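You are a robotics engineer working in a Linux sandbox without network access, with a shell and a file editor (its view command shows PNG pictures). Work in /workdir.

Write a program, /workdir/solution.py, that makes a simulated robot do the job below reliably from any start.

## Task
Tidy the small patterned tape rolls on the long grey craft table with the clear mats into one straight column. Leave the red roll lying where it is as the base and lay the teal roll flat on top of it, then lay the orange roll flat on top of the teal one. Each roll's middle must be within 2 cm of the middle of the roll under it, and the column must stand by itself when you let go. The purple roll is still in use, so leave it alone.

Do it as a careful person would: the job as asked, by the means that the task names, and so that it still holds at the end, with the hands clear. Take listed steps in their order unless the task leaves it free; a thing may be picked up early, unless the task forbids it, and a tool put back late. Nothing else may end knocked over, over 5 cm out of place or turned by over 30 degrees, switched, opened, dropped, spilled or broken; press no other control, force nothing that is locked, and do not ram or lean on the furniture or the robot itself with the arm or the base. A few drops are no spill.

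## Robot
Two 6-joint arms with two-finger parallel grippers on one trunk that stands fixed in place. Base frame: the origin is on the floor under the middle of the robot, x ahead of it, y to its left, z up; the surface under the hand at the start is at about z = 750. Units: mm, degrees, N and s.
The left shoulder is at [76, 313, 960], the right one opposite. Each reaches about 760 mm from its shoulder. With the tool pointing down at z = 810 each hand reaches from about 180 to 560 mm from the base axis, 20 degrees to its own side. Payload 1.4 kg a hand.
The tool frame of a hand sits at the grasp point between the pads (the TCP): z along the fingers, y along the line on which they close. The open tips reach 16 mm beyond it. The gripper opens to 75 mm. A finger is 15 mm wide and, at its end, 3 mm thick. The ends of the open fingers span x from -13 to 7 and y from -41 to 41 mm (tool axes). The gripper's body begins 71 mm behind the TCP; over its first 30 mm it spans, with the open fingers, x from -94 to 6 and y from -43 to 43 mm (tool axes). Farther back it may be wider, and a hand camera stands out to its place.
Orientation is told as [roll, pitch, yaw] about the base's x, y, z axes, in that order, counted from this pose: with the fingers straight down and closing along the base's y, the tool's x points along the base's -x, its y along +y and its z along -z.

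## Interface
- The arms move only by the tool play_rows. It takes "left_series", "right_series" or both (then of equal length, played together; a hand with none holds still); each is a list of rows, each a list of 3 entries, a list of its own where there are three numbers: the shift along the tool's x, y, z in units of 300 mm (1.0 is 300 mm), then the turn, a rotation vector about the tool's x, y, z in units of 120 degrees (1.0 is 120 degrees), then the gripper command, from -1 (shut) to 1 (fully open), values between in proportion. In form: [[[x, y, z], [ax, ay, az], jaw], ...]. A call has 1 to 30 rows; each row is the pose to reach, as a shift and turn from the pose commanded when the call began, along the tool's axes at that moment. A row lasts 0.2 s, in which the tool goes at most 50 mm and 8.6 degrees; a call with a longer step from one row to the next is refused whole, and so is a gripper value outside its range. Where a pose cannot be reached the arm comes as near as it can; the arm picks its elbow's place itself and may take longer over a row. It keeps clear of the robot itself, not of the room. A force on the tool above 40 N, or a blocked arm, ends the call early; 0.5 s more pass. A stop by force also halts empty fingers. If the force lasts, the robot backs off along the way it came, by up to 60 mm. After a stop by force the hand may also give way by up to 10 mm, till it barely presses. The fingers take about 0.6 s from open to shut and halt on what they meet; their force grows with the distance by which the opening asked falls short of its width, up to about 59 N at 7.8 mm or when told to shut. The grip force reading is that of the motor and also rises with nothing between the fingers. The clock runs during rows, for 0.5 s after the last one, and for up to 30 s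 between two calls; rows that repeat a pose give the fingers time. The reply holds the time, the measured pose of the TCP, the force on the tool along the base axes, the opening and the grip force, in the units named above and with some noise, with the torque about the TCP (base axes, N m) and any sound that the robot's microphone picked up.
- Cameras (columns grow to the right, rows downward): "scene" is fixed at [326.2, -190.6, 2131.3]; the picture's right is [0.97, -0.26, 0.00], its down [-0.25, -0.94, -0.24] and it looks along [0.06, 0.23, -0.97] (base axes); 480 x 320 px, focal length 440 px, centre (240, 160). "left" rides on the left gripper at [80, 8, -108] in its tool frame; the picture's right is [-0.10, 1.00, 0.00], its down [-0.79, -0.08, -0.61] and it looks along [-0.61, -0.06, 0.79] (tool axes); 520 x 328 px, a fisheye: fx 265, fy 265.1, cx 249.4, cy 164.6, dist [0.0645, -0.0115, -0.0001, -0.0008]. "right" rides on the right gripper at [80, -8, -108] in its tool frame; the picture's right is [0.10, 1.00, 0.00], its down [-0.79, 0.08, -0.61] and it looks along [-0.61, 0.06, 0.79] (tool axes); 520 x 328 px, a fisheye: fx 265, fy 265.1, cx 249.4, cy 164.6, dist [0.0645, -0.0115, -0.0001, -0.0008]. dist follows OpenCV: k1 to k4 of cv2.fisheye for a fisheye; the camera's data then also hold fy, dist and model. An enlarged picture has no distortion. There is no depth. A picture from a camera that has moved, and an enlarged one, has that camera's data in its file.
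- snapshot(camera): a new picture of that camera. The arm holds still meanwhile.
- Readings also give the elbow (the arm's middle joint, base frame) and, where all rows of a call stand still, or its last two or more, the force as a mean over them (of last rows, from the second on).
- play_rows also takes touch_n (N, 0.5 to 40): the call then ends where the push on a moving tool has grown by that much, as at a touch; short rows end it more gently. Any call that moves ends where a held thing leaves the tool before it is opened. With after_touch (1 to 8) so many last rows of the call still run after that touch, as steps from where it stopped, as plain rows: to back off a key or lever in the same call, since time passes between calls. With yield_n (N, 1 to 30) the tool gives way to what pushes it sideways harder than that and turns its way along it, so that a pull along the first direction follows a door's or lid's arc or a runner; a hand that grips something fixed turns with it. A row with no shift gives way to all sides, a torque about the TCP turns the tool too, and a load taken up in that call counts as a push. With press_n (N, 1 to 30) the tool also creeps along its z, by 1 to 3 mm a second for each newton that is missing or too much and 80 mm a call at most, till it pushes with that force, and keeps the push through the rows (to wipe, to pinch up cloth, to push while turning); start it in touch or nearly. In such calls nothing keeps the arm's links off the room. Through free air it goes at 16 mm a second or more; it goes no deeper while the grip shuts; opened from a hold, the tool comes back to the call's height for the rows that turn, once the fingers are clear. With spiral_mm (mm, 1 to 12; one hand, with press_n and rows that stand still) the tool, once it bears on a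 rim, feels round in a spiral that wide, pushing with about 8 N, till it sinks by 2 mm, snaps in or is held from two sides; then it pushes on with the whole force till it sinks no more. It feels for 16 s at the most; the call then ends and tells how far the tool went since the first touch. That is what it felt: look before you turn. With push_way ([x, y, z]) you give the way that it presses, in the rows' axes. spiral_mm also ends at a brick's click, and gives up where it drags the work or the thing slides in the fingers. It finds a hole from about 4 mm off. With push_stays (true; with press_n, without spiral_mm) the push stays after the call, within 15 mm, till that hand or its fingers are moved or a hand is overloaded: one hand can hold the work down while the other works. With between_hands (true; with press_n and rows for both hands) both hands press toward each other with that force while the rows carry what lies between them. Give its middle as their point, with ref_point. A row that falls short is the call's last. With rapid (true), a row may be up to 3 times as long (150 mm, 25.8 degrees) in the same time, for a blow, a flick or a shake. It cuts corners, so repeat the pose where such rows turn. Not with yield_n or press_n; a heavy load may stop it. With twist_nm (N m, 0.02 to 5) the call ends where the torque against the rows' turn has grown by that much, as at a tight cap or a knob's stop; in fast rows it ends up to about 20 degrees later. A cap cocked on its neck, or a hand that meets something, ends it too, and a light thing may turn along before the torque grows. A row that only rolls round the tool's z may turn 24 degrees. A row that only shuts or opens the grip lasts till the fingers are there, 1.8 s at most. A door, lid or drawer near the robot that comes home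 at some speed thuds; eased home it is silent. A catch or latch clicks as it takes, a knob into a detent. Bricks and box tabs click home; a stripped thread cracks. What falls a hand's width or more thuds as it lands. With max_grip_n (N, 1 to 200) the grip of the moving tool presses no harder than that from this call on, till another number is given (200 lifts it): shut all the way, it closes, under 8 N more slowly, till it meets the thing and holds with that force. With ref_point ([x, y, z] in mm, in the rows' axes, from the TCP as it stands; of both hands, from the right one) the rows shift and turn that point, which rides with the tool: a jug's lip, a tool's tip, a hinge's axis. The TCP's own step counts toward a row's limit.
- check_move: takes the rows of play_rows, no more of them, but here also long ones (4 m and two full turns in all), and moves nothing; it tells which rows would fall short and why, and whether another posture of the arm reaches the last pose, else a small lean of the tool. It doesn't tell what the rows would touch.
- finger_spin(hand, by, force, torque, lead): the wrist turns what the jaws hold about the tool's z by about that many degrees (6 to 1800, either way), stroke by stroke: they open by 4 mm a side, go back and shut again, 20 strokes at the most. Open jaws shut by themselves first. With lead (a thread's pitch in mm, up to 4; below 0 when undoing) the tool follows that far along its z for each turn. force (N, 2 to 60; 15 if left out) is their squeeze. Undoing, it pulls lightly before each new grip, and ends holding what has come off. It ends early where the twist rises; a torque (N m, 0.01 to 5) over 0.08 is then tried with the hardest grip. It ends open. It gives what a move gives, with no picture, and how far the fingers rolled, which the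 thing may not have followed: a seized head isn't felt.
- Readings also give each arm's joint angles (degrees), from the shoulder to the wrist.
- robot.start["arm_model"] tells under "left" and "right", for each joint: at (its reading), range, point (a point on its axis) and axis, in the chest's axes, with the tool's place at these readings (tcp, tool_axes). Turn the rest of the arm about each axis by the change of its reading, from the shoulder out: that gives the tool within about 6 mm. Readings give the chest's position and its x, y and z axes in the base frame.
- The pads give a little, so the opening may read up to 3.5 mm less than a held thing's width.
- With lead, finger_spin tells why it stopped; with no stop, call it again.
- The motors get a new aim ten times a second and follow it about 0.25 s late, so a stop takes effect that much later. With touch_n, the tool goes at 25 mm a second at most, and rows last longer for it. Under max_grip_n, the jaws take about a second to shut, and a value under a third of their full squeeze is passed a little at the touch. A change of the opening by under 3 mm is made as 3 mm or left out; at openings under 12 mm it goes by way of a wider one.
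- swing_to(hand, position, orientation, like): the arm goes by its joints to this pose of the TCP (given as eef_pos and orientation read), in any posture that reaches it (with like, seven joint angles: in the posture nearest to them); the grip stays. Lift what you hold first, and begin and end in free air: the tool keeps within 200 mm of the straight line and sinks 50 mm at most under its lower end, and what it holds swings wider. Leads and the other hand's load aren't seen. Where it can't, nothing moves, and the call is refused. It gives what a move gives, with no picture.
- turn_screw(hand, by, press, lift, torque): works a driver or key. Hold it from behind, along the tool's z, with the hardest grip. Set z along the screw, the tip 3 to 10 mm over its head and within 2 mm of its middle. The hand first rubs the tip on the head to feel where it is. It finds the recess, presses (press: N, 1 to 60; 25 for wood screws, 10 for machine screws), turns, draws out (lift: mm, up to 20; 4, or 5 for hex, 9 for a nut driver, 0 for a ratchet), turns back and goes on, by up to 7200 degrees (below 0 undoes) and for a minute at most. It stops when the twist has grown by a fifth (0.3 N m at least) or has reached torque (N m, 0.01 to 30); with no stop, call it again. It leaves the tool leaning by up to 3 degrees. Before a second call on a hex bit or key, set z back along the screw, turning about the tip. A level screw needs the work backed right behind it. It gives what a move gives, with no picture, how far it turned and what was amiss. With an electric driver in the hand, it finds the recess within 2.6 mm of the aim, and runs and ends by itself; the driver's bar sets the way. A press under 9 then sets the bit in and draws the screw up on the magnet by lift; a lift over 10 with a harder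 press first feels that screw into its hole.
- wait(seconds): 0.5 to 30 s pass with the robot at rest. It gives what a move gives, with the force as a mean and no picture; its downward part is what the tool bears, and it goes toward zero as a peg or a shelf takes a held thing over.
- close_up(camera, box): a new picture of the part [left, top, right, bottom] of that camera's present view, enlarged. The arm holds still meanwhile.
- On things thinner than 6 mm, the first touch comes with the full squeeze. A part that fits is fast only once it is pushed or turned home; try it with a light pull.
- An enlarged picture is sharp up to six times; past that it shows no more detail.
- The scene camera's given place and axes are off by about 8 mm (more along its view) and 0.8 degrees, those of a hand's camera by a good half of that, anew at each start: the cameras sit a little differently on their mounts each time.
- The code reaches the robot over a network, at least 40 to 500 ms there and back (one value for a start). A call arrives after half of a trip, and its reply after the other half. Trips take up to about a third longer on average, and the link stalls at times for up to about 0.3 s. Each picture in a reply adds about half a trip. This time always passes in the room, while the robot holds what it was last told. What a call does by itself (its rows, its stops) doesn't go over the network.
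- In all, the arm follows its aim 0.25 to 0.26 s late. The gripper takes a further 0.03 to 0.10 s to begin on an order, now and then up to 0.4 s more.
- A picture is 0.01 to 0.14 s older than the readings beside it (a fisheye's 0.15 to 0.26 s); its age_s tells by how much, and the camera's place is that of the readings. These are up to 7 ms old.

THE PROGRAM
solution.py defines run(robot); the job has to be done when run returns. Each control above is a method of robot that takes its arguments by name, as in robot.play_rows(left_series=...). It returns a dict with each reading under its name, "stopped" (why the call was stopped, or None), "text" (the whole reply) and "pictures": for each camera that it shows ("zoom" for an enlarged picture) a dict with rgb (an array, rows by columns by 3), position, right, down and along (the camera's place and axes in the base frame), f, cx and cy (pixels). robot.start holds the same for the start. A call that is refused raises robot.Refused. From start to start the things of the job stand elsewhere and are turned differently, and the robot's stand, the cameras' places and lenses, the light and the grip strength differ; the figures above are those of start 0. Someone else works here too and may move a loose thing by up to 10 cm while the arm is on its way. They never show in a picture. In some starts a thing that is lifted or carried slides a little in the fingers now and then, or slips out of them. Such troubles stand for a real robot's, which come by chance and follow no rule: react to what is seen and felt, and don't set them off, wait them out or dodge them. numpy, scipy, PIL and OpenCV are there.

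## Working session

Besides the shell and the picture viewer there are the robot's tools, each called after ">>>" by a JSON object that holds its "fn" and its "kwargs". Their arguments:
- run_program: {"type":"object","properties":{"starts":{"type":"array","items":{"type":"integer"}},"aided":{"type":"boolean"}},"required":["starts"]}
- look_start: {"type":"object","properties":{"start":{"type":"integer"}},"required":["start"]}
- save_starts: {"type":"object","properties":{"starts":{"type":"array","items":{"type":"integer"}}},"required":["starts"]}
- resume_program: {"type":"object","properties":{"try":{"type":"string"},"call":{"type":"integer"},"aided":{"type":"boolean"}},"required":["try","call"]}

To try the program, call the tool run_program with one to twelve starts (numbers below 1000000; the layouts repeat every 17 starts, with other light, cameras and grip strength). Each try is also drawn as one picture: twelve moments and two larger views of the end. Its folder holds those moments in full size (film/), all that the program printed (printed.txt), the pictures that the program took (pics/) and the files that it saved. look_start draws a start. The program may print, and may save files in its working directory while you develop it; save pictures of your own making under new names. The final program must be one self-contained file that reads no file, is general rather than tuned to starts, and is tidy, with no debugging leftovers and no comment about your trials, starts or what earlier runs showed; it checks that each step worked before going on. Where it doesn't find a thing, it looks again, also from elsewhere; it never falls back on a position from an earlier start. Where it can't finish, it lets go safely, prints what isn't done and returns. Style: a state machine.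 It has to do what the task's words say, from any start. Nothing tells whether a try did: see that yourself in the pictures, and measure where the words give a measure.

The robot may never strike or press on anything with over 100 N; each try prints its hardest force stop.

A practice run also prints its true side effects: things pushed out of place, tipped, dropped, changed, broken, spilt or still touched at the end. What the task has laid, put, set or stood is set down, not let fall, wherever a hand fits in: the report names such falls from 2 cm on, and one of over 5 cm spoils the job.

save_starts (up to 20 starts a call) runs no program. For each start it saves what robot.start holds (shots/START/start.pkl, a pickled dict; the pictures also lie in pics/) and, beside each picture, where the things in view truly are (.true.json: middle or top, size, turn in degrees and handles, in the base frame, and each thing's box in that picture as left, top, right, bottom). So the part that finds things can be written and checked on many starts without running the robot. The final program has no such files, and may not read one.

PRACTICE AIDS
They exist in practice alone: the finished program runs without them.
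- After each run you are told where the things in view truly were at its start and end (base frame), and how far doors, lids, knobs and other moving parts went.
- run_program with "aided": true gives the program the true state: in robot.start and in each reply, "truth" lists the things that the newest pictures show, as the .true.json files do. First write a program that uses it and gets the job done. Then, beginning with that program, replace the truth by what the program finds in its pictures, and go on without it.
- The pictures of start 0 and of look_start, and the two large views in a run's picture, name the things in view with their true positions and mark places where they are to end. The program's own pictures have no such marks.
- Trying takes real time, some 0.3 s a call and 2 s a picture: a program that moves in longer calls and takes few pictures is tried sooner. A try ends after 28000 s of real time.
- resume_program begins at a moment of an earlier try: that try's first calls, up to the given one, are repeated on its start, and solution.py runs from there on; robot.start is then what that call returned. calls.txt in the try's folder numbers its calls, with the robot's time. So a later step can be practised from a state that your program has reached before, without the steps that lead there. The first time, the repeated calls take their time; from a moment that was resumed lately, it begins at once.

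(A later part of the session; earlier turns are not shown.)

```bash
cd /workdir && wc -l dev/main.py && sed -n 1,450p dev/main.py
```

```text
880 dev/main.py
"""Stacks the teal and then the orange tape roll on the red one.

The scene camera finds the rolls roughly. A hand camera then measures each roll's
place and tilt against the fingertips, by fitting a ring to its outline. The hand
leans away from its shoulder as far as the reach asks, equally at both ends of the
way, so that the roll stays level. Units: mm, degrees and N.
"""
import cv2
import numpy as np
from scipy.ndimage import gaussian_filter1d, map_coordinates
from scipy.spatial.transform import Rotation

UP = np.array([0.0, 0.0, 1.0])

# The rolls and the table.
COLUMN = ("red", "teal", "orange")                 # from the bottom up
HUES = {"red": (347, 20), "orange": (32, 24), "teal": (190, 28), "purple": (260, 28)}
RADIUS, BORE, HEIGHT = 24.7, 16.05, 15.0
GRIP_WIDTHS = (38.0, 55.0)                         # what the fingers may read across a roll
TABLE = 752.0
ON_TABLE = TABLE + HEIGHT / 2                      # height of a lying roll's middle
AREA = ((260, -480), (840, 520))                   # the part of the table that is searched

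# The hand, in its tool frame.
GRIP_POINT = np.array([2.5, 0.0, 13.0])            # where a roll's middle is taken
FINGER_OUTLINE = np.array([[-24.7, 0, -10.4], [-3, 0, 16], [7, 0.4, 15.7], [7, 2.4, 16],
                           [7, 7.1, -11.5], [7, 13.1, -25]])   # y counts from the pad outward
FINGER_BASE = np.array([[7, 0, -71], [7, 33, -71], [-70, 0, -66]])
CAMERA_BODY, CAMERA_RADIUS = np.array([94.0, 0.0, -125.0]), 18.0
CLOSE_VIEW = [125, 15, 375, 205]                   # hand picture round the fingertips
OPEN_GAP, FULL_GAP, GRIP_FORCE = 68.0, 75.0, 25.0
JOINT_PLAY = np.radians([0.16, 0.83, 0.38, 0.3, 0.27, 0.25])   # lead that friction asks for
POSE_WEIGHTS = np.repeat([1.0, 200.0], 3)          # a radian counts as 200 mm
LEAST_ELBOW = 20.0

# How the job is done.
LEANS = range(20, 46, 5)
HOVER, CARRY_GAP = 70.0, 20.0                      # of the empty hand, of a held roll over the others
WELL_PLACED, STILL_GOOD = 7.0, 14.0                # offsets from the roll underneath
MOST_PLANS, MOST_CARRIES = 16, 4


def unit(v):
    return v / np.maximum(np.linalg.norm(v, axis=-1, keepdims=True), 1e-9)


def turn(rotvec):
    return Rotation.from_rotvec(rotvec).as_matrix()


def rotvec(matrix):
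    return Rotation.from_matrix(matrix).as_rotvec()


def levelling(axis):
    """The rotation vector that turns this axis upright."""
    return unit(np.cross(axis, UP)) * np.arccos(np.clip(axis[2], -1, 1))


def tool_axes(roll, pitch, yaw):
    return Rotation.from_euler("xyz", [roll, pitch, yaw], degrees=True).as_matrix() @ np.diag([-1.0, 1.0, -1.0])


def apart(a, b):
    """Horizontal distance."""
    return float(np.hypot(*(a - b)[:2]))


def hovering(position, axes):
    """The place over this one, and a little short of it, from which the hand looks first."""
    return position + HOVER * UP + 25 * unit(axes[:, 0] * [1, 1, 0])


class Roll:
    """A roll's pose. seen: the share of its outline in view; support: the share of that found."""

    def __init__(self, middle, axis=UP, support=0.0, seen=0.0):
        self.middle, self.axis = np.array(middle, float), unit(np.array(axis, float))
        self.support, self.seen = support, seen

    @property
    def tilt(self):
        return float(np.degrees(np.arccos(min(1.0, abs(self.axis[2])))))

    def lies_on(self, lower):
        return apart(self.middle, lower.middle) < 1.8 * RADIUS and self.middle[2] > lower.middle[2] + HEIGHT / 3

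    def moved(self, rotation, pivot, to):
        return Roll(to + rotation @ (self.middle - pivot), rotation @ self.axis, self.support, self.seen)

    def rim(self, angles, radius, heights, toward):
        """Points round the axis, counted from the side facing `toward`, and their outward ways."""
        first = unit(np.cross(np.cross(self.axis, toward - self.middle), self.axis))
        outward = np.outer(np.cos(angles), first) + np.outer(np.sin(angles), np.cross(self.axis, first))
        return self.middle + radius * outward + np.outer(heights * np.ones(len(angles)), self.axis), outward

    def hull(self):
        angles = np.linspace(0, 4 * np.pi, 48, endpoint=False)
        return self.rim(angles, RADIUS, np.repeat([-HEIGHT / 2, HEIGHT / 2], 24), np.zeros(3))[0]

    def outline(self, eye):
        """The edges seen from there: points, their tangents and their ways out of the tape."""
        sight = eye - self.middle
        aside = np.linalg.norm(np.cross(sight, self.axis))
        flank = np.arccos(RADIUS / max(aside, RADIUS))
        angles = np.linspace(-np.pi, np.pi, 72, endpoint=False)
        outer, out = self.rim(angles, RADIUS, np.where(abs(angles) < flank, -HEIGHT / 2, HEIGHT / 2), eye)
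        inner, into = self.rim(np.linspace(-np.pi, np.pi, 48, endpoint=False), BORE, HEIGHT / 2, eye)
        count = int(round(7 * aside / np.linalg.norm(sight)))
        heights = HEIGHT * ((np.arange(count) + 0.5) / max(count, 1) - 0.5)
        wall, off = self.rim(np.repeat([-flank, flank], count), RADIUS, np.tile(heights, 2), eye)
        tangents = [np.cross(self.axis, out), np.cross(self.axis, into), np.tile(self.axis, (2 * count, 1))]
        return np.vstack([outer, inner, wall]), np.vstack(tangents), np.vstack([out, -into, off])


class View:
    """A white-balanced picture with its camera. `bodies` are convex point sets that hide things."""

    def __init__(self, picture):
        self.picture = picture
        self.eye = np.array(picture["position"], float)
        self.axes = np.array([picture["right"], picture["down"], picture["along"]], float)
        self.bodies = []
        rgb = picture["rgb"].astype(np.float32)
        value = rgb.max(2)
        pale = (value - rgb.min(2) < 0.25 * value) & (value >= np.median(value))
        white = np.median(rgb[pale], axis=0) if pale.any() else np.full(3, 200, np.float32)
        rgb = cv2.GaussianBlur(rgb / white, (0, 0), 0.6)
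        a, b = rgb[..., 0] - (rgb[..., 1] + rgb[..., 2]) / 2, (rgb[..., 1] - rgb[..., 2]) * 0.866
        self.value, self.chroma, self.hue = rgb.max(2), np.hypot(a, b), np.degrees(np.arctan2(b, a))

    def project(self, points):
        lens = self.picture
        local = (points - self.eye) @ self.axes.T
        if lens.get("model") == "fisheye":
            off = np.maximum(np.hypot(local[..., 0], local[..., 1]), 1e-9)
            angle = np.minimum(np.arctan2(off, local[..., 2]), 1.4)
            scale = angle * np.polyval([*lens["dist"][::-1], 1.0], angle ** 2) / off
        else:
            scale = 1 / np.maximum(local[..., 2], 1e-3)
        focal = [lens["f"], lens.get("fy", lens["f"])]
        return local[..., :2] * scale[..., None] * focal + [lens["cx"] - 0.5, lens["cy"] - 0.5]

    @staticmethod
    def sample(image, pixels, outside=0.0):
        return map_coordinates(image, [pixels[..., 1], pixels[..., 0]], order=1, cval=outside)

    def across(self, points, tangents, outward):
        """The pixels of edge points, and the edge's outward normals in the picture."""
        at = self.project(points)
        normals = unit(self.project(points + 0.1 * tangents) - at)[:, ::-1] * [1, -1]
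        side = np.sign(((self.project(points + 0.1 * outward) - at) * normals).sum(1))
        return at, normals * side[:, None]

    def tint(self, colour):
        hue, width = HUES[colour]
        off = abs((self.hue - hue + 180) % 360 - 180)
        return self.chroma * np.clip((width - off) / 8 + 0.5, 0, 1)

    def hidden(self):
        mask = np.zeros(self.value.shape, np.uint8)
        for body in self.bodies:
            corners = np.clip(self.project(body), -2000, 2000).round().astype(np.int32)
            cv2.fillConvexPoly(mask, cv2.convexHull(corners), 1)
        return cv2.dilate(mask, np.ones((5, 5), np.uint8)).astype(np.float32)

    def candidates(self, colour, low, high, level):
        """The places in a rectangle, at this height, that look most like a lying roll."""
        coloured = np.clip((self.tint(colour) / (self.value + 0.1) - 0.08) / 0.2, 0, 1)
        hidden = self.hidden()
        xs, ys = np.meshgrid(np.arange(low[0], high[0], 3.0), np.arange(low[1], high[1], 3.0))
        places = np.stack([xs.ravel(), ys.ravel(), np.full(xs.size, level)], 1)

        def ring(count, radius, near_height=HEIGHT / 2):
            near = unit((self.eye - places) * [1, 1, 0])[:, None]
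            angles = (np.arange(count)[None, :, None] + 0.5) * 2 * np.pi / count
            points = places[:, None] + radius * (np.cos(angles) * near + np.sin(angles) * np.cross(UP, near))
            pixels = self.project(points + np.where(np.cos(angles) > 0, near_height, HEIGHT / 2) * UP)
            free = self.sample(hidden, pixels, 1.0) < 0.5
            return (self.sample(coloured, pixels) * free).sum(1) / np.maximum(free.sum(1), 0.6 * count)

        face = (RADIUS + BORE) / 2
        places = places[ring(6, face) > 0.15]
        score = ring(24, face) - ring(8, BORE / 2) - ring(24, RADIUS + 8, -HEIGHT / 2)
        found = []
        while len(found) < 3 and len(score) and score.max() > 0.25:
            best = places[score.argmax()]
            found.append(Roll(best))
            score[np.linalg.norm(places - best, axis=1) < RADIUS] = 0
        return found

    def fit(self, colour, guess, slack=5.0, shift_sd=(30, 30, 30), tilt_sd=8.0):
        """Draws the outline of a guessed roll, some `slack` off, onto the colour's edges."""
        tint, hidden = self.tint(colour), self.hidden()
        roll = Roll(guess.middle, guess.axis)
        per_mm = self.picture["f"] / np.linalg.norm(self.eye - roll.middle)
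        offsets = np.arange(-2.5 * slack * per_mm - 3, 2.5 * slack * per_mm + 3, 0.5)
        prior = np.diag(1 / np.r_[shift_sd, np.radians([tilt_sd, tilt_sd])] ** 2)
        finest = max(1.0, 0.4 * per_mm)
        for width in np.geomspace(max(slack * per_mm, finest), finest, 10):
            points, tangents, outward = roll.outline(self.eye)
            at, normals = self.across(points, tangents, outward)
            free = self.sample(hidden, at, 1.0) < 0.5
            if free.sum() < 15:
                return Roll(guess.middle, guess.axis)
            miss, strength = self.edges(tint, hidden, at, normals, offsets, width)
            strength = free * np.clip(strength / max(np.percentile(strength[free], 75), 1e-3), 0, 1)
            hinges = np.linalg.svd(roll.axis[None])[2][1:]
            motions = [*np.eye(3), *(np.cross(hinge, points - roll.middle) for hinge in hinges)]
            slope = np.stack([((self.project(points + 0.01 * m) - at) * normals).sum(1) / 0.01 for m in motions], 1)
            to_guess = np.r_[guess.middle - roll.middle, hinges @ np.cross(roll.axis, guess.axis)]
            step = np.zeros(5)
            for _ in range(4):
                weight = (strength / width / (1 + ((miss - slope @ step) / (0.6 * width)) ** 2)) ** 2
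                step = np.linalg.solve(slope.T @ (weight[:, None] * slope) + prior,
                                       slope.T @ (weight * miss) + prior @ to_guess)
            roll = Roll(roll.middle + step[:3], turn(step[3:] @ hinges) @ roll.axis)
        inside, outside = (self.sample(tint, at + way * (per_mm + 1) * normals) for way in (-1, 1))
        found = (abs(miss - slope @ step) < 1.5 * finest) & (inside - outside > 0.06) & (outside < 0.6 * inside)
        return Roll(roll.middle, roll.axis, found[free].mean(), free.mean())

    def edges(self, tint, hidden, at, normals, offsets, width):
        """How far along each normal the colour ends, and how sharply."""
        lines = at[:, None] + offsets[None, :, None] * normals[:, None]
        drop = -gaussian_filter1d(self.sample(tint, lines), max(1.2, 0.3 * width), axis=1, order=1)
        drop *= self.sample(hidden, lines, 1.0) < 0.5
        best = np.clip((drop * np.exp(-0.5 * (offsets / (1.5 * width)) ** 2)).argmax(1), 1, len(offsets) - 2)
        before, peak, after = (drop[np.arange(len(at)), best + k] for k in (-1, 0, 1))
        between = np.clip(0.5 * (after - before) / np.maximum(2 * peak - before - after, 1e-6), -1, 1)
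        return offsets[best] + 0.5 * between, peak

    def search(self, colour, low, high, level):
        """The roll that shows best in a rectangle, or None."""
        fits = [self.fit(colour, guess) for guess in self.candidates(colour, low, high, level)]
        fits = [self.fit(colour, Roll(roll.middle), slack=2.0, tilt_sd=0.5)
                if roll.seen < 0.7 and roll.tilt < 12 else roll for roll in fits]
        fits = [roll for roll in fits if roll.support > 0.55 and roll.seen > 0.5]
        return max(fits, key=lambda roll: roll.support * roll.seen, default=None)

    def follow(self, colour, places):
        """A level, partly hidden roll near one of these places, or None."""
        fits = [self.fit(colour, Roll(place), slack=3.0, shift_sd=(4, 4, 1), tilt_sd=0.5) for place in places]
        fits = [roll for roll, place in zip(fits, places)
                if roll.support > 0.4 and np.linalg.norm(roll.middle - place) < 12]
        return max(fits, key=lambda roll: roll.support, default=None)


class Arm:
    """One arm: its readings, reach, moves and camera.

    Tool axes are the true ones: the read ones turned by `skew`, which is learnt from
    how rolls that lie flat appear. Positions count from the TCP as it is read.
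    """

    def __init__(self, robot, side):
        self.robot, self.side = robot, side
        self.outward = 1 if side == "left" else -1
        model = robot.start["arm_model"][side]
        chest, chest_axes = np.array(robot.start["chest position"]), np.array(robot.start["chest axes"]).T
        self.joints = [i for i, (low, high) in enumerate(model["range"]) if high > low]
        self.zero = np.radians(model["at"])[self.joints]
        self.limits = np.radians(np.array(model["range"])[self.joints] + [3, -3])
        self.limits[2, 0] = np.radians(LEAST_ELBOW)
        self.pivots = chest + np.array(model["point"])[self.joints] @ chest_axes.T
        self.hinges = unit(np.array(model["axis"])[self.joints] @ chest_axes.T)
        self.tool = chest + chest_axes @ model["tcp"], chest_axes @ np.array(model["tool_axes"]).T
        self.skew, self.mounts = np.eye(3), []
        self.lead, self.jaw = np.zeros(len(self.joints)), 1.0
        self.read(robot.start)
        self.camera = self.read_axes.T @ (robot.start["pictures"][side]["position"] - self.position)

    def read(self, reply):
        self.position = np.array(reply[self.side + "_eef_pos"], float)
        self.read_axes = tool_axes(*reply[self.side + "_orientation"])
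        self.angles = np.radians(reply[self.side + "_joint angles"])[self.joints]
        self.gap, self.squeeze = reply[self.side + "_finger_gap"], reply[self.side + "_grasp_force"]

    @property
    def axes(self):
        return self.read_axes @ self.skew

    def bearing(self, point):
        return float(np.degrees(np.arctan2(*(point - self.pivots[0])[1::-1])))

    def forward(self, angles):
        """The TCP, its axes as read, and the Jacobian."""
        turns = turn(self.hinges * (angles - self.zero)[:, None])
        rotation, shift, pivots, hinges = np.eye(3), np.zeros(3), [], []
        for pivot, hinge, joint_turn in zip(self.pivots, self.hinges, turns):
            pivots.append(rotation @ pivot + shift)
            hinges.append(rotation @ hinge)
            rotation = rotation @ joint_turn
            shift = pivots[-1] - rotation @ pivot
        tcp = rotation @ self.tool[0] + shift
        return tcp, rotation @ self.tool[1], np.hstack([np.cross(hinges, tcp - np.array(pivots)), hinges]).T

    @staticmethod
    def joint_step(jacobian, motion):
        """The change of the joints that gives this shift and turn of the TCP, slightly damped."""
        jacobian = POSE_WEIGHTS[:, None] * jacobian
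        return np.linalg.solve(jacobian.T @ jacobian + 25 * np.eye(6), jacobian.T @ (POSE_WEIGHTS * motion))

    def solve(self, position, axes):
        """Joint angles for a pose, or None where it is out of reach."""
        angles = self.angles
        for _ in range(25):
            tcp, read_axes, jacobian = self.forward(angles)
            error = np.r_[position - tcp, rotvec(axes @ (read_axes @ self.skew).T)]
            if np.linalg.norm(POSE_WEIGHTS * error) < 0.5:
                return angles
            step = self.joint_step(jacobian, error)
            angles = np.clip(angles + step * min(1, 0.4 / abs(step).max()), *self.limits.T)
        return None

    def reaches(self, position, axes, margin):
        """Whether this pose and those over it lie within reach by the margin."""
        farther = position + margin * unit((position - self.pivots[0]) * [1, 1, 0])
        return all(self.solve(p, axes) is not None for p in (farther, farther + 45 * UP, hovering(farther, axes)))

    def move(self, position, axes=None, speed=120.0):
        """Goes straight to a pose, leading the joints by their play. False if it was stopped."""
        axes = self.axes if axes is None else axes
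        way = np.r_[position - self.position, rotvec(axes @ self.axes.T)]
        count = int(np.ceil(max(np.linalg.norm(way[:3]) / (0.2 * speed), np.linalg.norm(way[3:]) / np.radians(4.4), 2)))
        parts = (1 - np.cos(np.linspace(0, np.pi, count + 1))) / 2
        angles, rows = self.angles, []
        jacobian = self.forward(angles)[2]
        led = jacobian @ self.lead
        for part, step in zip(parts[1:], np.diff(parts)):
            change = self.joint_step(jacobian, step * way)
            angles = angles + change
            jacobian = self.forward(angles)[2]
            self.lead = np.clip(self.lead + np.clip(6 * change, -JOINT_PLAY, JOINT_PLAY), -JOINT_PLAY, JOINT_PLAY)
            shift, spin = (part * way + jacobian @ self.lead - led).reshape(2, 3) @ self.read_axes
            rows.append([shift / 300, np.degrees(spin) / 120])
        return self.play(rows + rows[-1:])

    def play(self, rows, **options):
        """Plays rows of shift and turn, in as many calls as they need."""
        done = np.zeros((2, 3))
        for first in range(0, len(rows), 30):
            back = turn(np.radians(120 * done[1])).T
            part = [[*((row - done) @ back.T).tolist(), self.jaw] for row in np.array(rows[first:first + 30])]
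            reply = self.robot.play_rows(**{self.side + "_series": part}, **options)
            self.read(reply)
            if reply["stopped"]:
                self.lead = np.zeros(6)
                return False
            done = np.array(rows[first:first + 30][-1])
        return True

    def open(self):
        self.jaw = 2 * OPEN_GAP / FULL_GAP - 1
        for _ in range(3):
            self.play(np.zeros((3, 2, 3)))
            if self.gap > OPEN_GAP - 4:
                return True
        return False

    def shut(self):
        self.jaw = -1.0
        for _ in range(4):
            self.play(np.zeros((3, 2, 3)), max_grip_n=GRIP_FORCE)
            if self.squeeze > 0.5 * GRIP_FORCE or self.gap < RADIUS:
                break
        return GRIP_WIDTHS[0] < self.gap < GRIP_WIDTHS[1]

    def holds(self):
        return self.jaw < 0 and self.gap > 5 and self.squeeze > 0.3 * GRIP_FORCE

    def rise(self, height):
        """Goes straight up, at least nearly that far."""
        level = self.position[2] + height
        for _ in range(2):
            if self.position[2] < level - 6:
                self.move(self.position + (level - self.position[2]) * UP, speed=60)

    def park(self):
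        place = np.array([290.0, self.outward * 450, 930.0])
        for _ in range(3):
            if np.linalg.norm(self.position - place) < 30:
                return True
            self.move(place, tool_axes(0, -LEANS[0], self.bearing(place) / 2))
        return False

    @staticmethod
    def fingers(points, gap):
        """Points of a finger, for both fingers, in the tool frame."""
        return [(points + [0, gap / 2, 0]) * [1, side, 1] for side in (-1, 1)]

    def look(self, close=False):
        """A picture from the hand at rest, with the camera where it truly sits."""
        for _ in range(3):
            if close:
                view = View(self.robot.close_up(camera=self.side, box=CLOSE_VIEW)["pictures"]["zoom"])
            else:
                view = View(self.robot.snapshot(camera=self.side)["pictures"][self.side])
            if np.linalg.norm(self.position + self.read_axes @ self.camera - view.eye) < 1.6:
                break
            self.read(self.robot.wait(seconds=0.5))        # the arm was still settling
        truly = self.axes @ self.read_axes.T
        view.eye, view.axes = self.position + truly @ (view.eye - self.position), view.axes @ truly.T
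        if self.jaw > 0 and len(self.mounts) < 3:
            self.find_mount(view)
        if self.mounts:
            view.eye = view.eye + self.axes @ np.median(self.mounts, axis=0)
        view.bodies = [self.position + finger @ self.axes.T
                       for finger in self.fingers(np.vstack([FINGER_OUTLINE, FINGER_BASE]), self.gap)]
        return view

    def find_mount(self, view):
        """Finds how far the camera is off its given place, from the dark fingers' outline."""
        points, tangents, outward = [], [], []
        for finger in self.fingers(FINGER_OUTLINE, self.gap):
            for a, b in zip(finger, finger[1:]):
                for part in np.linspace(0.15, 0.85, 6):
                    points.append(a + part * (b - a))
                    tangents.append(unit(b - a))
                    outward.append(points[-1] - finger[[0, 3, 5]].mean(0))
        points, tangents, outward = (np.array(v) @ self.axes.T for v in (points, tangents, outward))
        points += self.position
        normals = view.across(points, tangents, outward)[1]
        per_mm = view.picture["f"] / np.linalg.norm(view.eye - self.position)
        grid = np.stack(np.meshgrid(*[np.arange(-6, 7)] * 3), -1).reshape(-1, 3)
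        shift = np.zeros(3)
        for step in (2.2, 0.7, 0.2):
            shifts = shift + step * grid
            at = view.project(points - (shifts @ self.axes.T)[:, None])
            reach = max(0.6 * step * per_mm, 1.0) * normals
            contrast = view.sample(view.value, at + reach) - view.sample(view.value, at - reach)
            shift = shifts[contrast.mean(1).argmax()]
        at = view.project(points - self.axes @ shift)
        contrast = view.sample(view.value, at + per_mm * normals) - view.sample(view.value, at - per_mm * normals)
        if (contrast > 0.15).mean() > 0.8:
            self.mounts.append(shift)


def leaning_grip(lean):
    """How a lying roll sits in the tool frame when the hand takes it with this lean."""
    return Roll(GRIP_POINT, tool_axes(0, -lean, 0).T @ UP)


def hand_pose(grip, middle, yaw):
    """The hand's place and axes at which a roll, gripped like this, lies level at `middle`."""
    axes = tool_axes(0, 0, yaw)
    axes = turn(levelling(axes @ grip.axis)) @ axes
    return middle - axes @ grip.middle, axes


def clearance(position, axes, rolls):
```

```bash
cd /workdir && sed -n 450,900p dev/main.py
```

```text
def clearance(position, axes, rolls):
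    """The least distance of the open fingers and the camera from these rolls, and of the camera from the table."""
    fingers = np.vstack(Arm.fingers(np.vstack([FINGER_OUTLINE, FINGER_OUTLINE[:2] + [0, 4, 0]]), OPEN_GAP))
    points = position + np.vstack([fingers, CAMERA_BODY]) @ axes.T
    radii = np.r_[np.ones(len(fingers)), CAMERA_RADIUS]
    least = points[-1, 2] - CAMERA_RADIUS - points[:-1, 2].min() + 5
    for roll in rolls:
        offset = points - roll.middle
        beside = np.maximum(np.hypot(offset[:, 0], offset[:, 1]) - RADIUS, 0)
        least = min(least, (np.hypot(beside, np.maximum(offset[:, 2] - HEIGHT / 2, 0)) - radii).min())
    return least


class Job:
    """The state machine. Each state is a method that returns the next one, or None at the end."""

    def __init__(self, robot):
        self.robot = robot
        self.arms = [Arm(robot, side) for side in ("left", "right")]
        self.rolls = {}             # where each roll was last seen
        self.arm = self.arms[0]     # the arm at work
        self.colour = None          # the roll that it is to move
        self.base = None            # the roll on which that is to lie; None: on the table, at `spot`
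        self.spot = None
        self.grip = None            # the roll in the tool frame, as planned
        self.held = None            # the same as seen, while it is in the fingers
        self.yaw = None
        self.plans = self.carries = 0
        self.redone = set()         # rolls that were laid a second time to centre them
        self.trouble = None         # why the job can't be finished

    def run(self):
        state = self.survey
        while state:
            try:
                state = state()
            except self.robot.Refused as refusal:
                if self.trouble:
                    return self.report()
                state = self.give_up(f"a call was refused ({refusal})")

    def give_up(self, trouble):
        self.trouble = trouble
        return self.set_aside if self.arm.holds() else self.finish

    def report(self):
        left = COLUMN[self.stacked():]
        if left:
            print(f"Not done: {' and '.join(left)} not stacked, because {self.trouble}.")
        else:
            print("Done: teal lies on red and orange on teal.")

    # ---- looking ----

    def observe(self, close=False):
        """Measures the rolls round the hand, the foremost first. Returns those that it saw."""
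        arm, seen, hidden = self.arm, {}, {}
        view = arm.look(close)
        known = dict(self.rolls)
        if self.held:
            known.pop(self.colour)
            self.rolls[self.colour] = self.held.moved(arm.axes, np.zeros(3), arm.position)
            roll = self.find_held(view, self.rolls[self.colour])
            view.bodies.append((roll or self.rolls[self.colour]).hull())
            if roll:
                seen[self.colour] = roll
        for colour in sorted(known, key=lambda c: apart(known[c].middle, view.eye) - 3 * known[c].middle[2]):
            place = known[colour].middle
            if apart(place, arm.position) > 200:
                continue
            guesses = [place]
            for upper, roll in {**seen, **hidden}.items():
                if upper in known and known[upper].lies_on(known[colour]):
                    under = np.r_[place[:2], roll.middle[2] - HEIGHT] if roll.tilt < 8 else place
                    guesses = [under + (roll.middle - known[upper].middle) * [1, 1, 0], under]
            roll = view.search(colour, place - 130, place + 130, place[2]) or view.follow(colour, guesses)
            if roll:
                seen[colour] = roll
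                view.bodies.append(roll.hull())
            elif len(guesses) > 1:
                hidden[colour] = known[colour].moved(np.eye(3), place, guesses[0])
        correction = self.level(seen)
        self.rolls.update({colour: roll.moved(correction, arm.position, arm.position)
                           for colour, roll in {**seen, **hidden}.items()})
        if self.held and self.colour in seen:
            self.held = self.rolls[self.colour].moved(arm.axes.T, arm.position, np.zeros(3))
        return set(seen)

    def find_held(self, view, guess):
        """The roll in the fingers, which may have slid or swung there, or None."""
        fits = [view.fit(self.colour, guess, slack=3.0)]
        if fits[0].support < 0.7:
            for swing in np.radians([-50, -25, 0, 25, 50]):
                swung = guess.moved(turn(swing * self.arm.axes[:, 1]), guess.middle, guess.middle - 4 * UP)
                fits.append(view.fit(self.colour, swung, tilt_sd=15.0))
        best = max(fits, key=lambda roll: roll.support)
        return best if best.support > 0.5 and np.linalg.norm(best.middle - guess.middle) < RADIUS else None

    def level(self, seen):
        """Corrects the tool's tilt by the nearest roll that lies flat. Returns the correcting turn."""
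        arm = self.arm
        flat = [roll for colour, roll in seen.items()
                if roll.seen > 0.7 and roll.support > 0.6 and not (self.held and colour == self.colour)]
        for roll in sorted(flat, key=lambda roll: apart(roll.middle, arm.position)):
            correction = turn(levelling(roll.axis))
            skew = arm.read_axes.T @ correction @ arm.axes
            if np.degrees(np.linalg.norm(rotvec(skew))) < 10:
                arm.skew = skew
                return correction
        return np.eye(3)

    def stacked(self):
        """How many rolls, from the bottom up, a hand camera has shown to be in place."""
        count = 1
        for below, colour in zip(COLUMN, COLUMN[1:]):
            lower, upper = self.rolls.get(below), self.rolls.get(colour)
            if not (lower and upper and upper.seen) or (self.held and colour == self.colour):
                break
            if not upper.lies_on(lower) or apart(upper.middle, lower.middle) > STILL_GOOD or upper.tilt > 8:
                break
            count += 1
        return count

    # ---- planning ----

    def others(self):
        return [roll for colour, roll in self.rolls.items() if colour != self.colour]

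    def neighbours(self, middle):
        """The rolls that the fingers must keep off at this place: all but those right under it."""
        return [roll for roll in self.others() if apart(roll.middle, middle) > RADIUS]

    def goal(self):
        return self.rolls[self.base].middle + HEIGHT * UP if self.base else self.spot

    def is_free(self, spot):
        return all(apart(spot, roll.middle) > 3.4 * RADIUS for roll in self.others())

    def free_spots(self):
        """Clear places on the table between the two arms, the handiest first."""
        spots = [np.array([x, y, ON_TABLE]) for x in range(400, 501, 25) for y in range(-150, 151, 25)]
        start = self.rolls[self.colour].middle
        return sorted(filter(self.is_free, spots), key=lambda spot: apart(spot, start) + 0.7 * (spot[0] + abs(spot[1])))

    def best_yaw(self, arm, grip, middle, margin):
        """The cheapest heading for taking or leaving a roll there: (cost, yaw), or None."""
        options = []
        for swing in range(-70, 71, 10):
            yaw = arm.bearing(middle) + swing
            room = clearance(*hand_pose(grip, middle, yaw), self.neighbours(middle))
            if room > 2:
                options.append((0.15 * abs(swing) + 2 * max(0.0, 16 - room), yaw))
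        for cost, yaw in sorted(options):
            if arm.reaches(*hand_pose(grip, middle, yaw), margin):
                return cost, yaw
        return None

    def choose_grip(self, arms, start):
        """Chooses the arm, lean and heading that serve both this place and the goal. False if none does."""
        for margin in (20, 3):
            options = []
            for arm in arms:
                for lean in LEANS:
                    if options and min(options)[0] <= lean:
                        break
                    take, leave = (self.best_yaw(arm, leaning_grip(lean), end, margin) for end in (start, self.goal()))
                    if take and leave:
                        options.append((lean + take[0] + leave[0], arms.index(arm), lean, take[1]))
            if options:
                _, index, lean, self.yaw = min(options)
                self.arm, self.grip = arms[index], leaning_grip(lean)
                return True
        return False

    def steer(self, grip, middle, speed):
        """Brings the grip's middle there; a slight tilt of the hand is left as it is. False if stopped."""
        axes = hand_pose(grip, middle, self.yaw)[1]
        if np.degrees(np.linalg.norm(rotvec(axes @ self.arm.axes.T))) < 2.5:
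            axes = self.arm.axes
        return self.arm.move(middle - axes @ grip.middle, axes, speed)

    def lift_clear(self, least=ON_TABLE):
        """Raises the held roll over all the others. Returns the height to carry it at."""
        level = max([least] + [roll.middle[2] + HEIGHT for roll in self.others()]) + CARRY_GAP
        self.arm.rise(level - (self.arm.position + self.arm.axes @ self.held.middle)[2])
        return level

    # ---- states ----

    def survey(self):
        """Takes both arms out of the way and finds the rolls with the scene camera."""
        for arm in self.arms:
            arm.park()
        view = View(self.robot.snapshot(camera="scene")["pictures"]["scene"])
        size = view.value.shape[::-1]
        for colour in HUES:
            for guess in view.candidates(colour, *AREA, ON_TABLE):
                if colour in self.rolls and apart(guess.middle, self.rolls[colour].middle) < 2 * RADIUS:
                    break
                corner = np.clip(view.project(guess.middle) - [45, 30], 0, np.subtract(size, [90, 60])).astype(int)
                box = [*corner.tolist(), *(corner + [90, 60]).tolist()]
                zoom = View(self.robot.close_up(camera="scene", box=box)["pictures"]["zoom"])
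                roll = zoom.fit(colour, guess, shift_sd=(30, 30, 0.1), tilt_sd=8.0)
                if roll.support > 0.55:
                    self.rolls.pop(colour, None)
                    under = [r.middle[2] + HEIGHT for r in self.rolls.values() if apart(r.middle, roll.middle) < 1.6 * RADIUS]
                    self.rolls[colour] = Roll([*roll.middle[:2], max(under, default=ON_TABLE)])
                    break
        return self.plan if set(COLUMN) <= set(self.rolls) else self.search

    def search(self):
        """Looks over the table with the hand cameras for the rolls that are missing."""
        for arm in self.arms:
            arm.open()
            for x, y in ((320, 280), (460, 280), (460, 80), (320, 40)):
                place = np.array([x, arm.outward * y, TABLE + 150])
                arm.move(place, tool_axes(0, -LEANS[0], arm.bearing(place) / 2))
                view = arm.look()
                for colour in HUES:
                    roll = colour not in self.rolls and view.search(colour, *AREA, ON_TABLE)
                    if roll:
                        self.rolls[colour] = Roll([*roll.middle[:2], ON_TABLE])
                if set(COLUMN) <= set(self.rolls):
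                    return self.plan
            arm.park()
        return self.give_up(f"no camera shows {' or '.join(c for c in COLUMN if c not in self.rolls)}")

    def plan(self):
        """Decides which roll goes where next, and with which arm."""
        count = self.stacked()
        if count == len(COLUMN) or self.trouble:
            return self.finish
        self.plans += 1
        if self.plans > MOST_PLANS:
            return self.give_up("too many attempts failed")
        self.base, self.colour = COLUMN[count - 1:count + 1]
        in_the_way = [c for c in COLUMN[count + 1:]
                      if any(self.rolls[c].lies_on(self.rolls[lower]) for lower in (self.base, self.colour))]
        if in_the_way:
            self.colour = in_the_way[0]
        elif self.choose_grip(self.arms, self.rolls[self.colour].middle):
            return self.approach
        elif not self.choose_grip(self.arms, self.goal()):
            return self.give_up(f"no hand can get at the {self.base} roll")
        self.base = None            # by way of the table, where either arm can take it
        for self.spot in self.free_spots()[:3]:
            if self.choose_grip(self.arms, self.rolls[self.colour].middle):
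                return self.approach
        return self.give_up(f"no hand can get at the {self.colour} roll")

    def approach(self):
        """Hovers over the roll and looks where it is now."""
        arm = self.arm
        self.arms[1 - self.arms.index(arm)].park()
        arm.open()
        for _ in range(3):
            place = self.rolls[self.colour].middle
            position, axes = hand_pose(self.grip, place, self.yaw)
            arm.move(hovering(position, axes), axes)
            if self.colour not in self.observe():
                del self.rolls[self.colour]
                return self.survey
            if not self.choose_grip([arm], self.rolls[self.colour].middle):
                break
            if apart(self.rolls[self.colour].middle, place) < 30:
                return self.descend
        return self.plan

    def descend(self):
        """Brings the open fingers down round the roll, in steps that are each checked."""
        arm = self.arm
        for height, tolerance in ((45, 8.0), (24, 4.0), (0, 3.5)):
            for _ in range(4):
                went = self.steer(self.grip, self.rolls[self.colour].middle + height * UP, speed=60)
                if not went or self.colour not in self.observe(close=True):
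                    return self.back_off
                place = self.rolls[self.colour].middle
                miss = arm.position + arm.axes @ GRIP_POINT - place - height * UP
                room = clearance(*hand_pose(self.grip, place, self.yaw), self.neighbours(place))
                if np.hypot(*miss[:2]) > 20 or room < 0 or (not height and miss[2] > 8):
                    return self.back_off
                if np.hypot(*miss[:2]) < tolerance and (height or abs(miss[2]) < 2.5):
                    break
            else:
                return self.back_off
        return self.take

    def back_off(self):
        self.arm.rise(45)
        return self.plan

    def take(self):
        """Shuts the fingers and checks that they have the roll across its middle."""
        arm = self.arm
        if arm.shut():
            self.held = self.rolls[self.colour].moved(arm.axes.T, arm.position, np.zeros(3))
            self.held.middle[1] = 0
            if self.colour in self.observe(close=True):
                self.carries = 0
                return self.carry if self.base else self.set_aside
        self.held = None
        arm.open()
        return self.back_off

    def carry(self):
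        """Carries the roll to the side of the column, where it doesn't hide it, and looks where that is now."""
        arm = self.arm
        self.carries += 1
        level = self.lift_clear(ON_TABLE + HEIGHT * COLUMN.index(self.colour))
        if not arm.holds():
            return self.lost
        if self.carries > MOST_CARRIES:
            return self.set_aside
        heading = self.best_yaw(arm, self.held, self.goal(), 0)
        if not heading:
            return self.set_aside
        position, axes = hand_pose(self.held, np.r_[self.goal()[:2], level], heading[1])
        sides = sorted((position + side * axes[:, 1] for side in (-60, 60)), key=lambda p: apart(p, arm.position))
        for place in (*sides, position + 30 * UP):
            if arm.solve(place, axes) is None:
                continue
            arm.move(place, axes, speed=100)
            if not arm.holds():
                return self.lost
            seen = self.observe()
            if self.colour not in seen:
                return self.set_aside
            if self.base in seen:
                heading = self.best_yaw(arm, self.held, self.goal(), 0)
                if not heading or COLUMN[self.stacked() - 1] != self.base:
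                    return self.set_aside
                self.yaw = heading[1]
                return self.centre
        del self.rolls[self.base]
        return self.set_aside

    def centre(self):
        """Centres the roll just over the column, in steps that are each checked."""
        self.lift_clear()
        for height, tolerance in ((CARRY_GAP, 5.0), (9, 3.5)):
            for _ in range(3):
                went = self.steer(self.held, self.goal() + height * UP, speed=50)
                if not self.arm.holds():
                    return self.lost
                if not went or not {self.colour, self.base} <= self.observe(close=True):
                    return self.carry
                roll = self.rolls[self.colour]
                if apart(roll.middle, self.goal()) > 20 or roll.tilt > 10:
                    return self.carry
                if apart(roll.middle, self.goal()) < tolerance and roll.tilt < 4:
                    break
        return self.touch_down

    def touch_down(self):
        """Lowers the roll the last bit, till it is seen or felt to rest on the column."""
        arm = self.arm
        for step in range(4):
            way = self.goal() - self.rolls[self.colour].middle - 1.5 * UP
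            if step:
                way[:2] = 0         # sideways it would drag the column along
            height = arm.position[2]
            arm.move(arm.position + way, speed=30)
            if not arm.holds():
                return self.lost
            self.observe(close=True)
            miss = self.rolls[self.colour].middle - self.goal()
            if np.hypot(*miss[:2]) > (WELL_PLACED if self.carries < 2 else STILL_GOOD):
                break
            if miss[2] < 1.5 or (step and miss[2] < 5 and height - arm.position[2] < -0.3 * way[2]):
                return self.release
        return self.carry

    def set_aside(self):
        """Lays the roll on a free spot of the table, lowering it till the hand sinks no more."""
        arm = self.arm
        self.base, self.held = None, self.held or self.grip
        level = self.lift_clear()
        for spot in self.free_spots():
            heading = arm.holds() and self.is_free(spot) and self.best_yaw(arm, self.grip, spot, 3)
            if heading:
                self.yaw = heading[1]
                self.steer(self.grip, np.r_[spot[:2], level], speed=100)
                self.observe()
                if self.is_free(spot):
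                    break
        while arm.holds() and arm.position[2] > TABLE - 10:
            height = arm.position[2]
            drop = max(8.0, (height - TABLE) / 2 - 10)
            arm.move(arm.position - drop * UP, speed=40)
            if height - arm.position[2] < 0.3 * drop:
                break
        if not arm.holds():
            return self.lost
        self.observe(close=True)
        return self.release

    def lost(self):
        """The roll has slipped out: it has to be found anew."""
        self.held = None
        del self.rolls[self.colour]
        self.arm.rise(45)
        return self.survey

    def release(self):
        """Opens the fingers and lifts them straight off."""
        if not self.arm.open():
            self.trouble = "the fingers don't open"
            return self.report
        self.held = None
        self.arm.rise(40)
        return self.inspect

    def inspect(self):
        """Checks how the roll lies by itself. One that is off centre is laid once more."""
        if self.colour not in self.observe(close=True) and self.colour not in self.observe():
            del self.rolls[self.colour]
        elif self.base and self.colour not in self.redone:
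            place = self.rolls[self.colour].middle
            if apart(place, self.goal()) > WELL_PLACED and self.choose_grip([self.arm], place):
                self.redone.add(self.colour)
                return self.approach
        return self.survey

    def finish(self):
        for arm in self.arms:
            arm.park()
        return self.report


def run(robot):
    Job(robot).run()
```

```bash
cd /workdir && cat dev/wrap.py dev/build.sh dev/replay.py dev/stats.py; ls runs
```

```text
# ---------------- development logging ----------------
import pickle as _pickle, functools as _ft
np.set_printoptions(linewidth=220, suppress=True, precision=1)
_LOG = []
import builtins as _b
_OUT = open('dev.txt', 'w')
def _p(*a): _b.print(*a, file=_OUT); _OUT.flush()
_SEQ = []
_OBS = []


class _Rec:
    def __init__(s, r):
        s._r = r; s.start = r.start; s.Refused = r.Refused; s.t = 0; s.n = 0; s.truth = None
    def __getattr__(s, k):
        f = getattr(s._r, k)
        def g(**kw):
            s.n += 1
            rep = f(**kw); _LOG.append((k, kw, rep)); s.t = rep.get('t', s.t)
            if rep.get('truth'):
                tr = rep['truth']; tr = tr['things'] if isinstance(tr, dict) else tr
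                now = [t.get('centre') for t in tr if t.get('name') == 'washi tape']
                s.truth = now
            ex = [l for l in rep['text'].split('\n') if 'reach' in l or 'sound' in l or 'hear' in l or 'thud' in l]
            if rep['stopped'] or ex: _p('   !!', s.n, rep['stopped'], ex); _SEQ.append('[!%d %s]' % (s.n, str(rep['stopped'] or ex)[:70]))
            return rep
        return g


def _patch():
    m0 = Arm.move
    def move(s, position, axes=None, *a, **kw):
        p0 = s.position; ax = s.axes if axes is None else axes
        ok = m0(s, position, axes, *a, **kw)
        _p('   move', s.side[0], position, 'by', position - p0, 'err', s.position - position, np.degrees(rotvec(s.axes @ ax.T)), 'gap', s.gap, s.squeeze)
        return ok
    Arm.move = move
    o0 = Job.observe
    def observe(s, *a, **kw):
        cp = lambda r: r and (r.middle.copy(), r.axis.copy(), r.support, r.seen)
        pre = dict(rolls={c: cp(r) for c, r in s.rolls.items()}, held=cp(s.held), grip=cp(s.grip), colour=s.colour, base=s.base, side=s.arm.side,
                   skew=s.arm.skew.copy(), mounts=list(s.arm.mounts), jaw=s.arm.jaw, state=_SEQ[-1])
        seen = o0(s, *a, **kw)
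        _OBS.append(dict(pre, n=s.robot.n, seen=set(seen), after={c: cp(r) for c, r in s.rolls.items()}))
        _p('   look', s.robot.n, 'skew', np.degrees(rotvec(s.arm.skew)), ' | '.join('%s %s t%.1f s%.2f v%.2f' % (c, r.middle, r.tilt, r.support, r.seen) for c, r in s.rolls.items() if c in seen),
              ('HELD %s %s' % (s.held.middle, np.degrees(s.held.axis))) if s.held else '')
        if s.robot.truth: _p('      true', s.robot.truth)
        return seen
    Job.observe = observe
    f0 = Arm.find_mount
    def fm(s, v):
        n = len(s.mounts); f0(s, v); _p('   mount', s.mounts[n:] )
    Arm.find_mount = fm
    def states(name):
        f = getattr(Job, name)
        @_ft.wraps(f)
        def g(s):
            _p(name.upper(), 'call', s.robot.n, 't', s.robot.t); _SEQ.append(name)
            nxt = f(s)
            if name in ('survey', 'search'): _p('   rolls', {c: r.middle for c, r in s.rolls.items()})
            if name in ('plan', 'approach', 'carry') and s.arm: _p('   plan', s.colour, '->', s.base, s.arm.side, s.grip and round(s.grip.tilt), s.yaw and round(s.yaw))
            return nxt
        setattr(Job, name, g)
    names = list(vars(Job))
    for name in names[names.index('survey'):]:
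        if callable(vars(Job)[name]) and not name.startswith('_'): states(name)


_patch()
_run = run


def run(robot):
    try:
        _run(_Rec(robot))
    finally:
        print(' '.join(_SEQ))
        _pickle.dump(_OBS, open('obs.pkl', 'wb'))
        _pickle.dump((robot.start, _LOG), open('log.pkl', 'wb'))
cd /workdir; cat dev/main.py dev/wrap.py > solution.py; python3 -c "import ast;ast.parse(open('solution.py').read())"
"""Replays logged looks, optionally degraded, and compares with what the run found."""
import sys; sys.path.insert(0,'dev')
import main; from main import *
import pickle, glob, copy, collections
from multiprocessing import Pool
np.set_printoptions(linewidth=220,suppress=True,precision=1)
cv2.setNumThreads(1)
def degrade(rgb,mode,rng):
    if mode=='none': return rgb
    x=rgb.astype(np.float32); mat=np.median(x[:len(x)//3].reshape(-1,3),0)
    if mode.startswith('over'): x=x*float(mode[4:])/mat.mean()
    if mode=='warm': x=x/mat*[310,280,240]
    if mode=='cold': x=x/mat*[250,285,320]
    if mode=='dark': x=x*75/mat.mean()+rng.normal(0,4,x.shape)
    if mode=='blur': x=cv2.GaussianBlur(x,(0,0),1.5)+rng.normal(0,4,x.shape)
    if mode=='pale': g=x.mean(2,keepdims=True); x=g+0.55*(x-g)
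    return np.clip(x,0,255).astype(np.uint8)
class Fake:
    def __init__(s,st): s.start=st
    def snapshot(s,**k): return s.rep
    close_up=snapshot
    def wait(s,**k): return s.last
def R(t): return t and Roll(*t)
def looks(r):
    st,log=pickle.load(open(f'{r}/log.pkl','rb')); O=pickle.load(open(f'{r}/obs.pkl','rb'))
    for o in O:
        f=Fake(st); j=Job(f); a=j.arm=j.arms[o['side']=='right']
        f.last=[rep for k,kw,rep in log[:o['n']] if 'left_eef_pos' in rep][-1]; a.read(f.last)
        a.skew,a.mounts,a.jaw=o['skew'].copy(),list(o['mounts']),o['jaw']
        j.rolls={c:R(t) for c,t in o['rolls'].items()}; j.held,j.grip,j.colour,j.base=R(o['held']),R(o['grip']),o['colour'],o['base']
        k,kw,rep=log[o['n']-1]; f.rep=copy.deepcopy(rep)
        yield o,j,f,k=='close_up'
def one(args):
    r,mode=args; rng=np.random.default_rng(0); out=[]
    for o,j,f,close in looks(r):
        p=list(f.rep['pictures'].values())[0]; p['rgb']=degrade(p['rgb'],mode,rng)
        seen=j.observe(close)
        need=[('held' if o['held'] else 'target',o['colour'])]
        if o['base'] and o['state'] in ('carry','centre','touch_down','inspect'): need.append(('base',o['base']))
        if o['base']=='teal' and o['state'] in('carry','inspect'): need.append(('under','red'))
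        for role,c in need:
            if c not in o['seen']: continue
            d=j.rolls[c].middle-o['after'][c][0] if c in seen else None
            out.append((role,r[5:],o['n'],o['state'],c,d,j.rolls[c].support if c in seen else 0))
    return out
if __name__=='__main__':
    modes=sys.argv[1].split(','); runs=sys.argv[2:]
    with Pool(2) as P:
        for mode in modes:
            res=sum(P.map(one,[(r,mode) for r in runs]),[])
            print('==',mode)
            for role in ('target','held','base','under'):
                rs=[x for x in res if x[0]==role]; ok=[x for x in rs if x[5] is not None]; e=np.array([np.linalg.norm(x[5]) for x in ok])
                print('  %-6s %d/%d err med %.1f p95 %.1f max %.1f  support p5 %.2f'%(role,len(ok),len(rs),np.median(e),np.percentile(e,95),e.max(),np.percentile([x[6] for x in ok],5)),
                      'missed',dict(collections.Counter((x[3],x[4]) for x in rs if x[5] is None)),'bad',[(x[1][4:],x[2],x[4],round(float(np.linalg.norm(x[5])))) for x in ok if np.linalg.norm(x[5])>4.5][:6])
import pickle,sys,numpy as np,re
np.set_printoptions(linewidth=200,suppress=True,precision=1)
for r in sys.argv[1:]:
    O=pickle.load(open(f'{r}/obs.pkl','rb')); st,log=pickle.load(open(f'{r}/log.pkl','rb'))
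    tg=[o['after'][o['colour']][2] if o['colour'] in o['seen'] else 0 for o in O if not o['held']]
    hd=[o['after'][o['colour']][2] if o['colour'] in o['seen'] else 0 for o in O if o['held']]
    bs=[o['after'][o['base']][2] if o['base'] in o['seen'] else 0 for o in O if o['base'] and o['state'] in('carry','centre','touch_down','inspect')]
    slides=[(b['n'],round(float(np.linalg.norm(b['held'][0]-a['held'][0])),1),round(float(np.degrees(np.linalg.norm(b['held'][1]-a['held'][1]))))) for a,b in zip(O,O[1:]) if a['held'] and b['held'] and a['state']!='take' and (np.linalg.norm(b['held'][0]-a['held'][0])>2.2 or np.linalg.norm(b['held'][1]-a['held'][1])>0.06)]
    jumps=[(o['n'],c,round(float(np.hypot(*(o['after'][c][0]-o['rolls'][c][0])[:2])))) for o in O for c in o['seen'] if not(o['held'] and c==o['colour']) and np.hypot(*(o['after'][c][0]-o['rolls'][c][0])[:2])>30]
    errs=[np.array([float(x) for x in m.split()]) for m in re.findall(r'err \[([^\]]*)\]',open(f'{r}/dev.txt').read())]
    print(r[5:],'target %.2f held %.2f base %.2f'%(min(tg or [9]),min(hd or [9]),min(bs or [9])),'slides',slides,'jumps',jumps,'zerr %.0f %.0f'%(min(e[2] for e in errs),max(e[2] for e in errs)),'waits',sum(k=='wait' for k,_,_ in log), 'lean',sorted({round(float(np.degrees(np.arccos(abs(o['grip'][1][2]))))) for o in O}))
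002_start0
003_start12
004_start12
007_start0
007_start12
008_start0
008_start2
008_start4
008_start6
009_start0
009_start2
009_start4
009_start6
010_start1
010_start2
010_start3
010_start4
010_start5
010_start6
011_start10
011_start11
011_start13
011_start14
011_start15
011_start16
011_start26
011_start47
011_start55
011_start7
011_start8
011_start9
012_start17
012_start18
012_start19
012_start20
012_start21
012_start22
012_start23
012_start24
012_start25
012_start27
012_start28
012_start29
```

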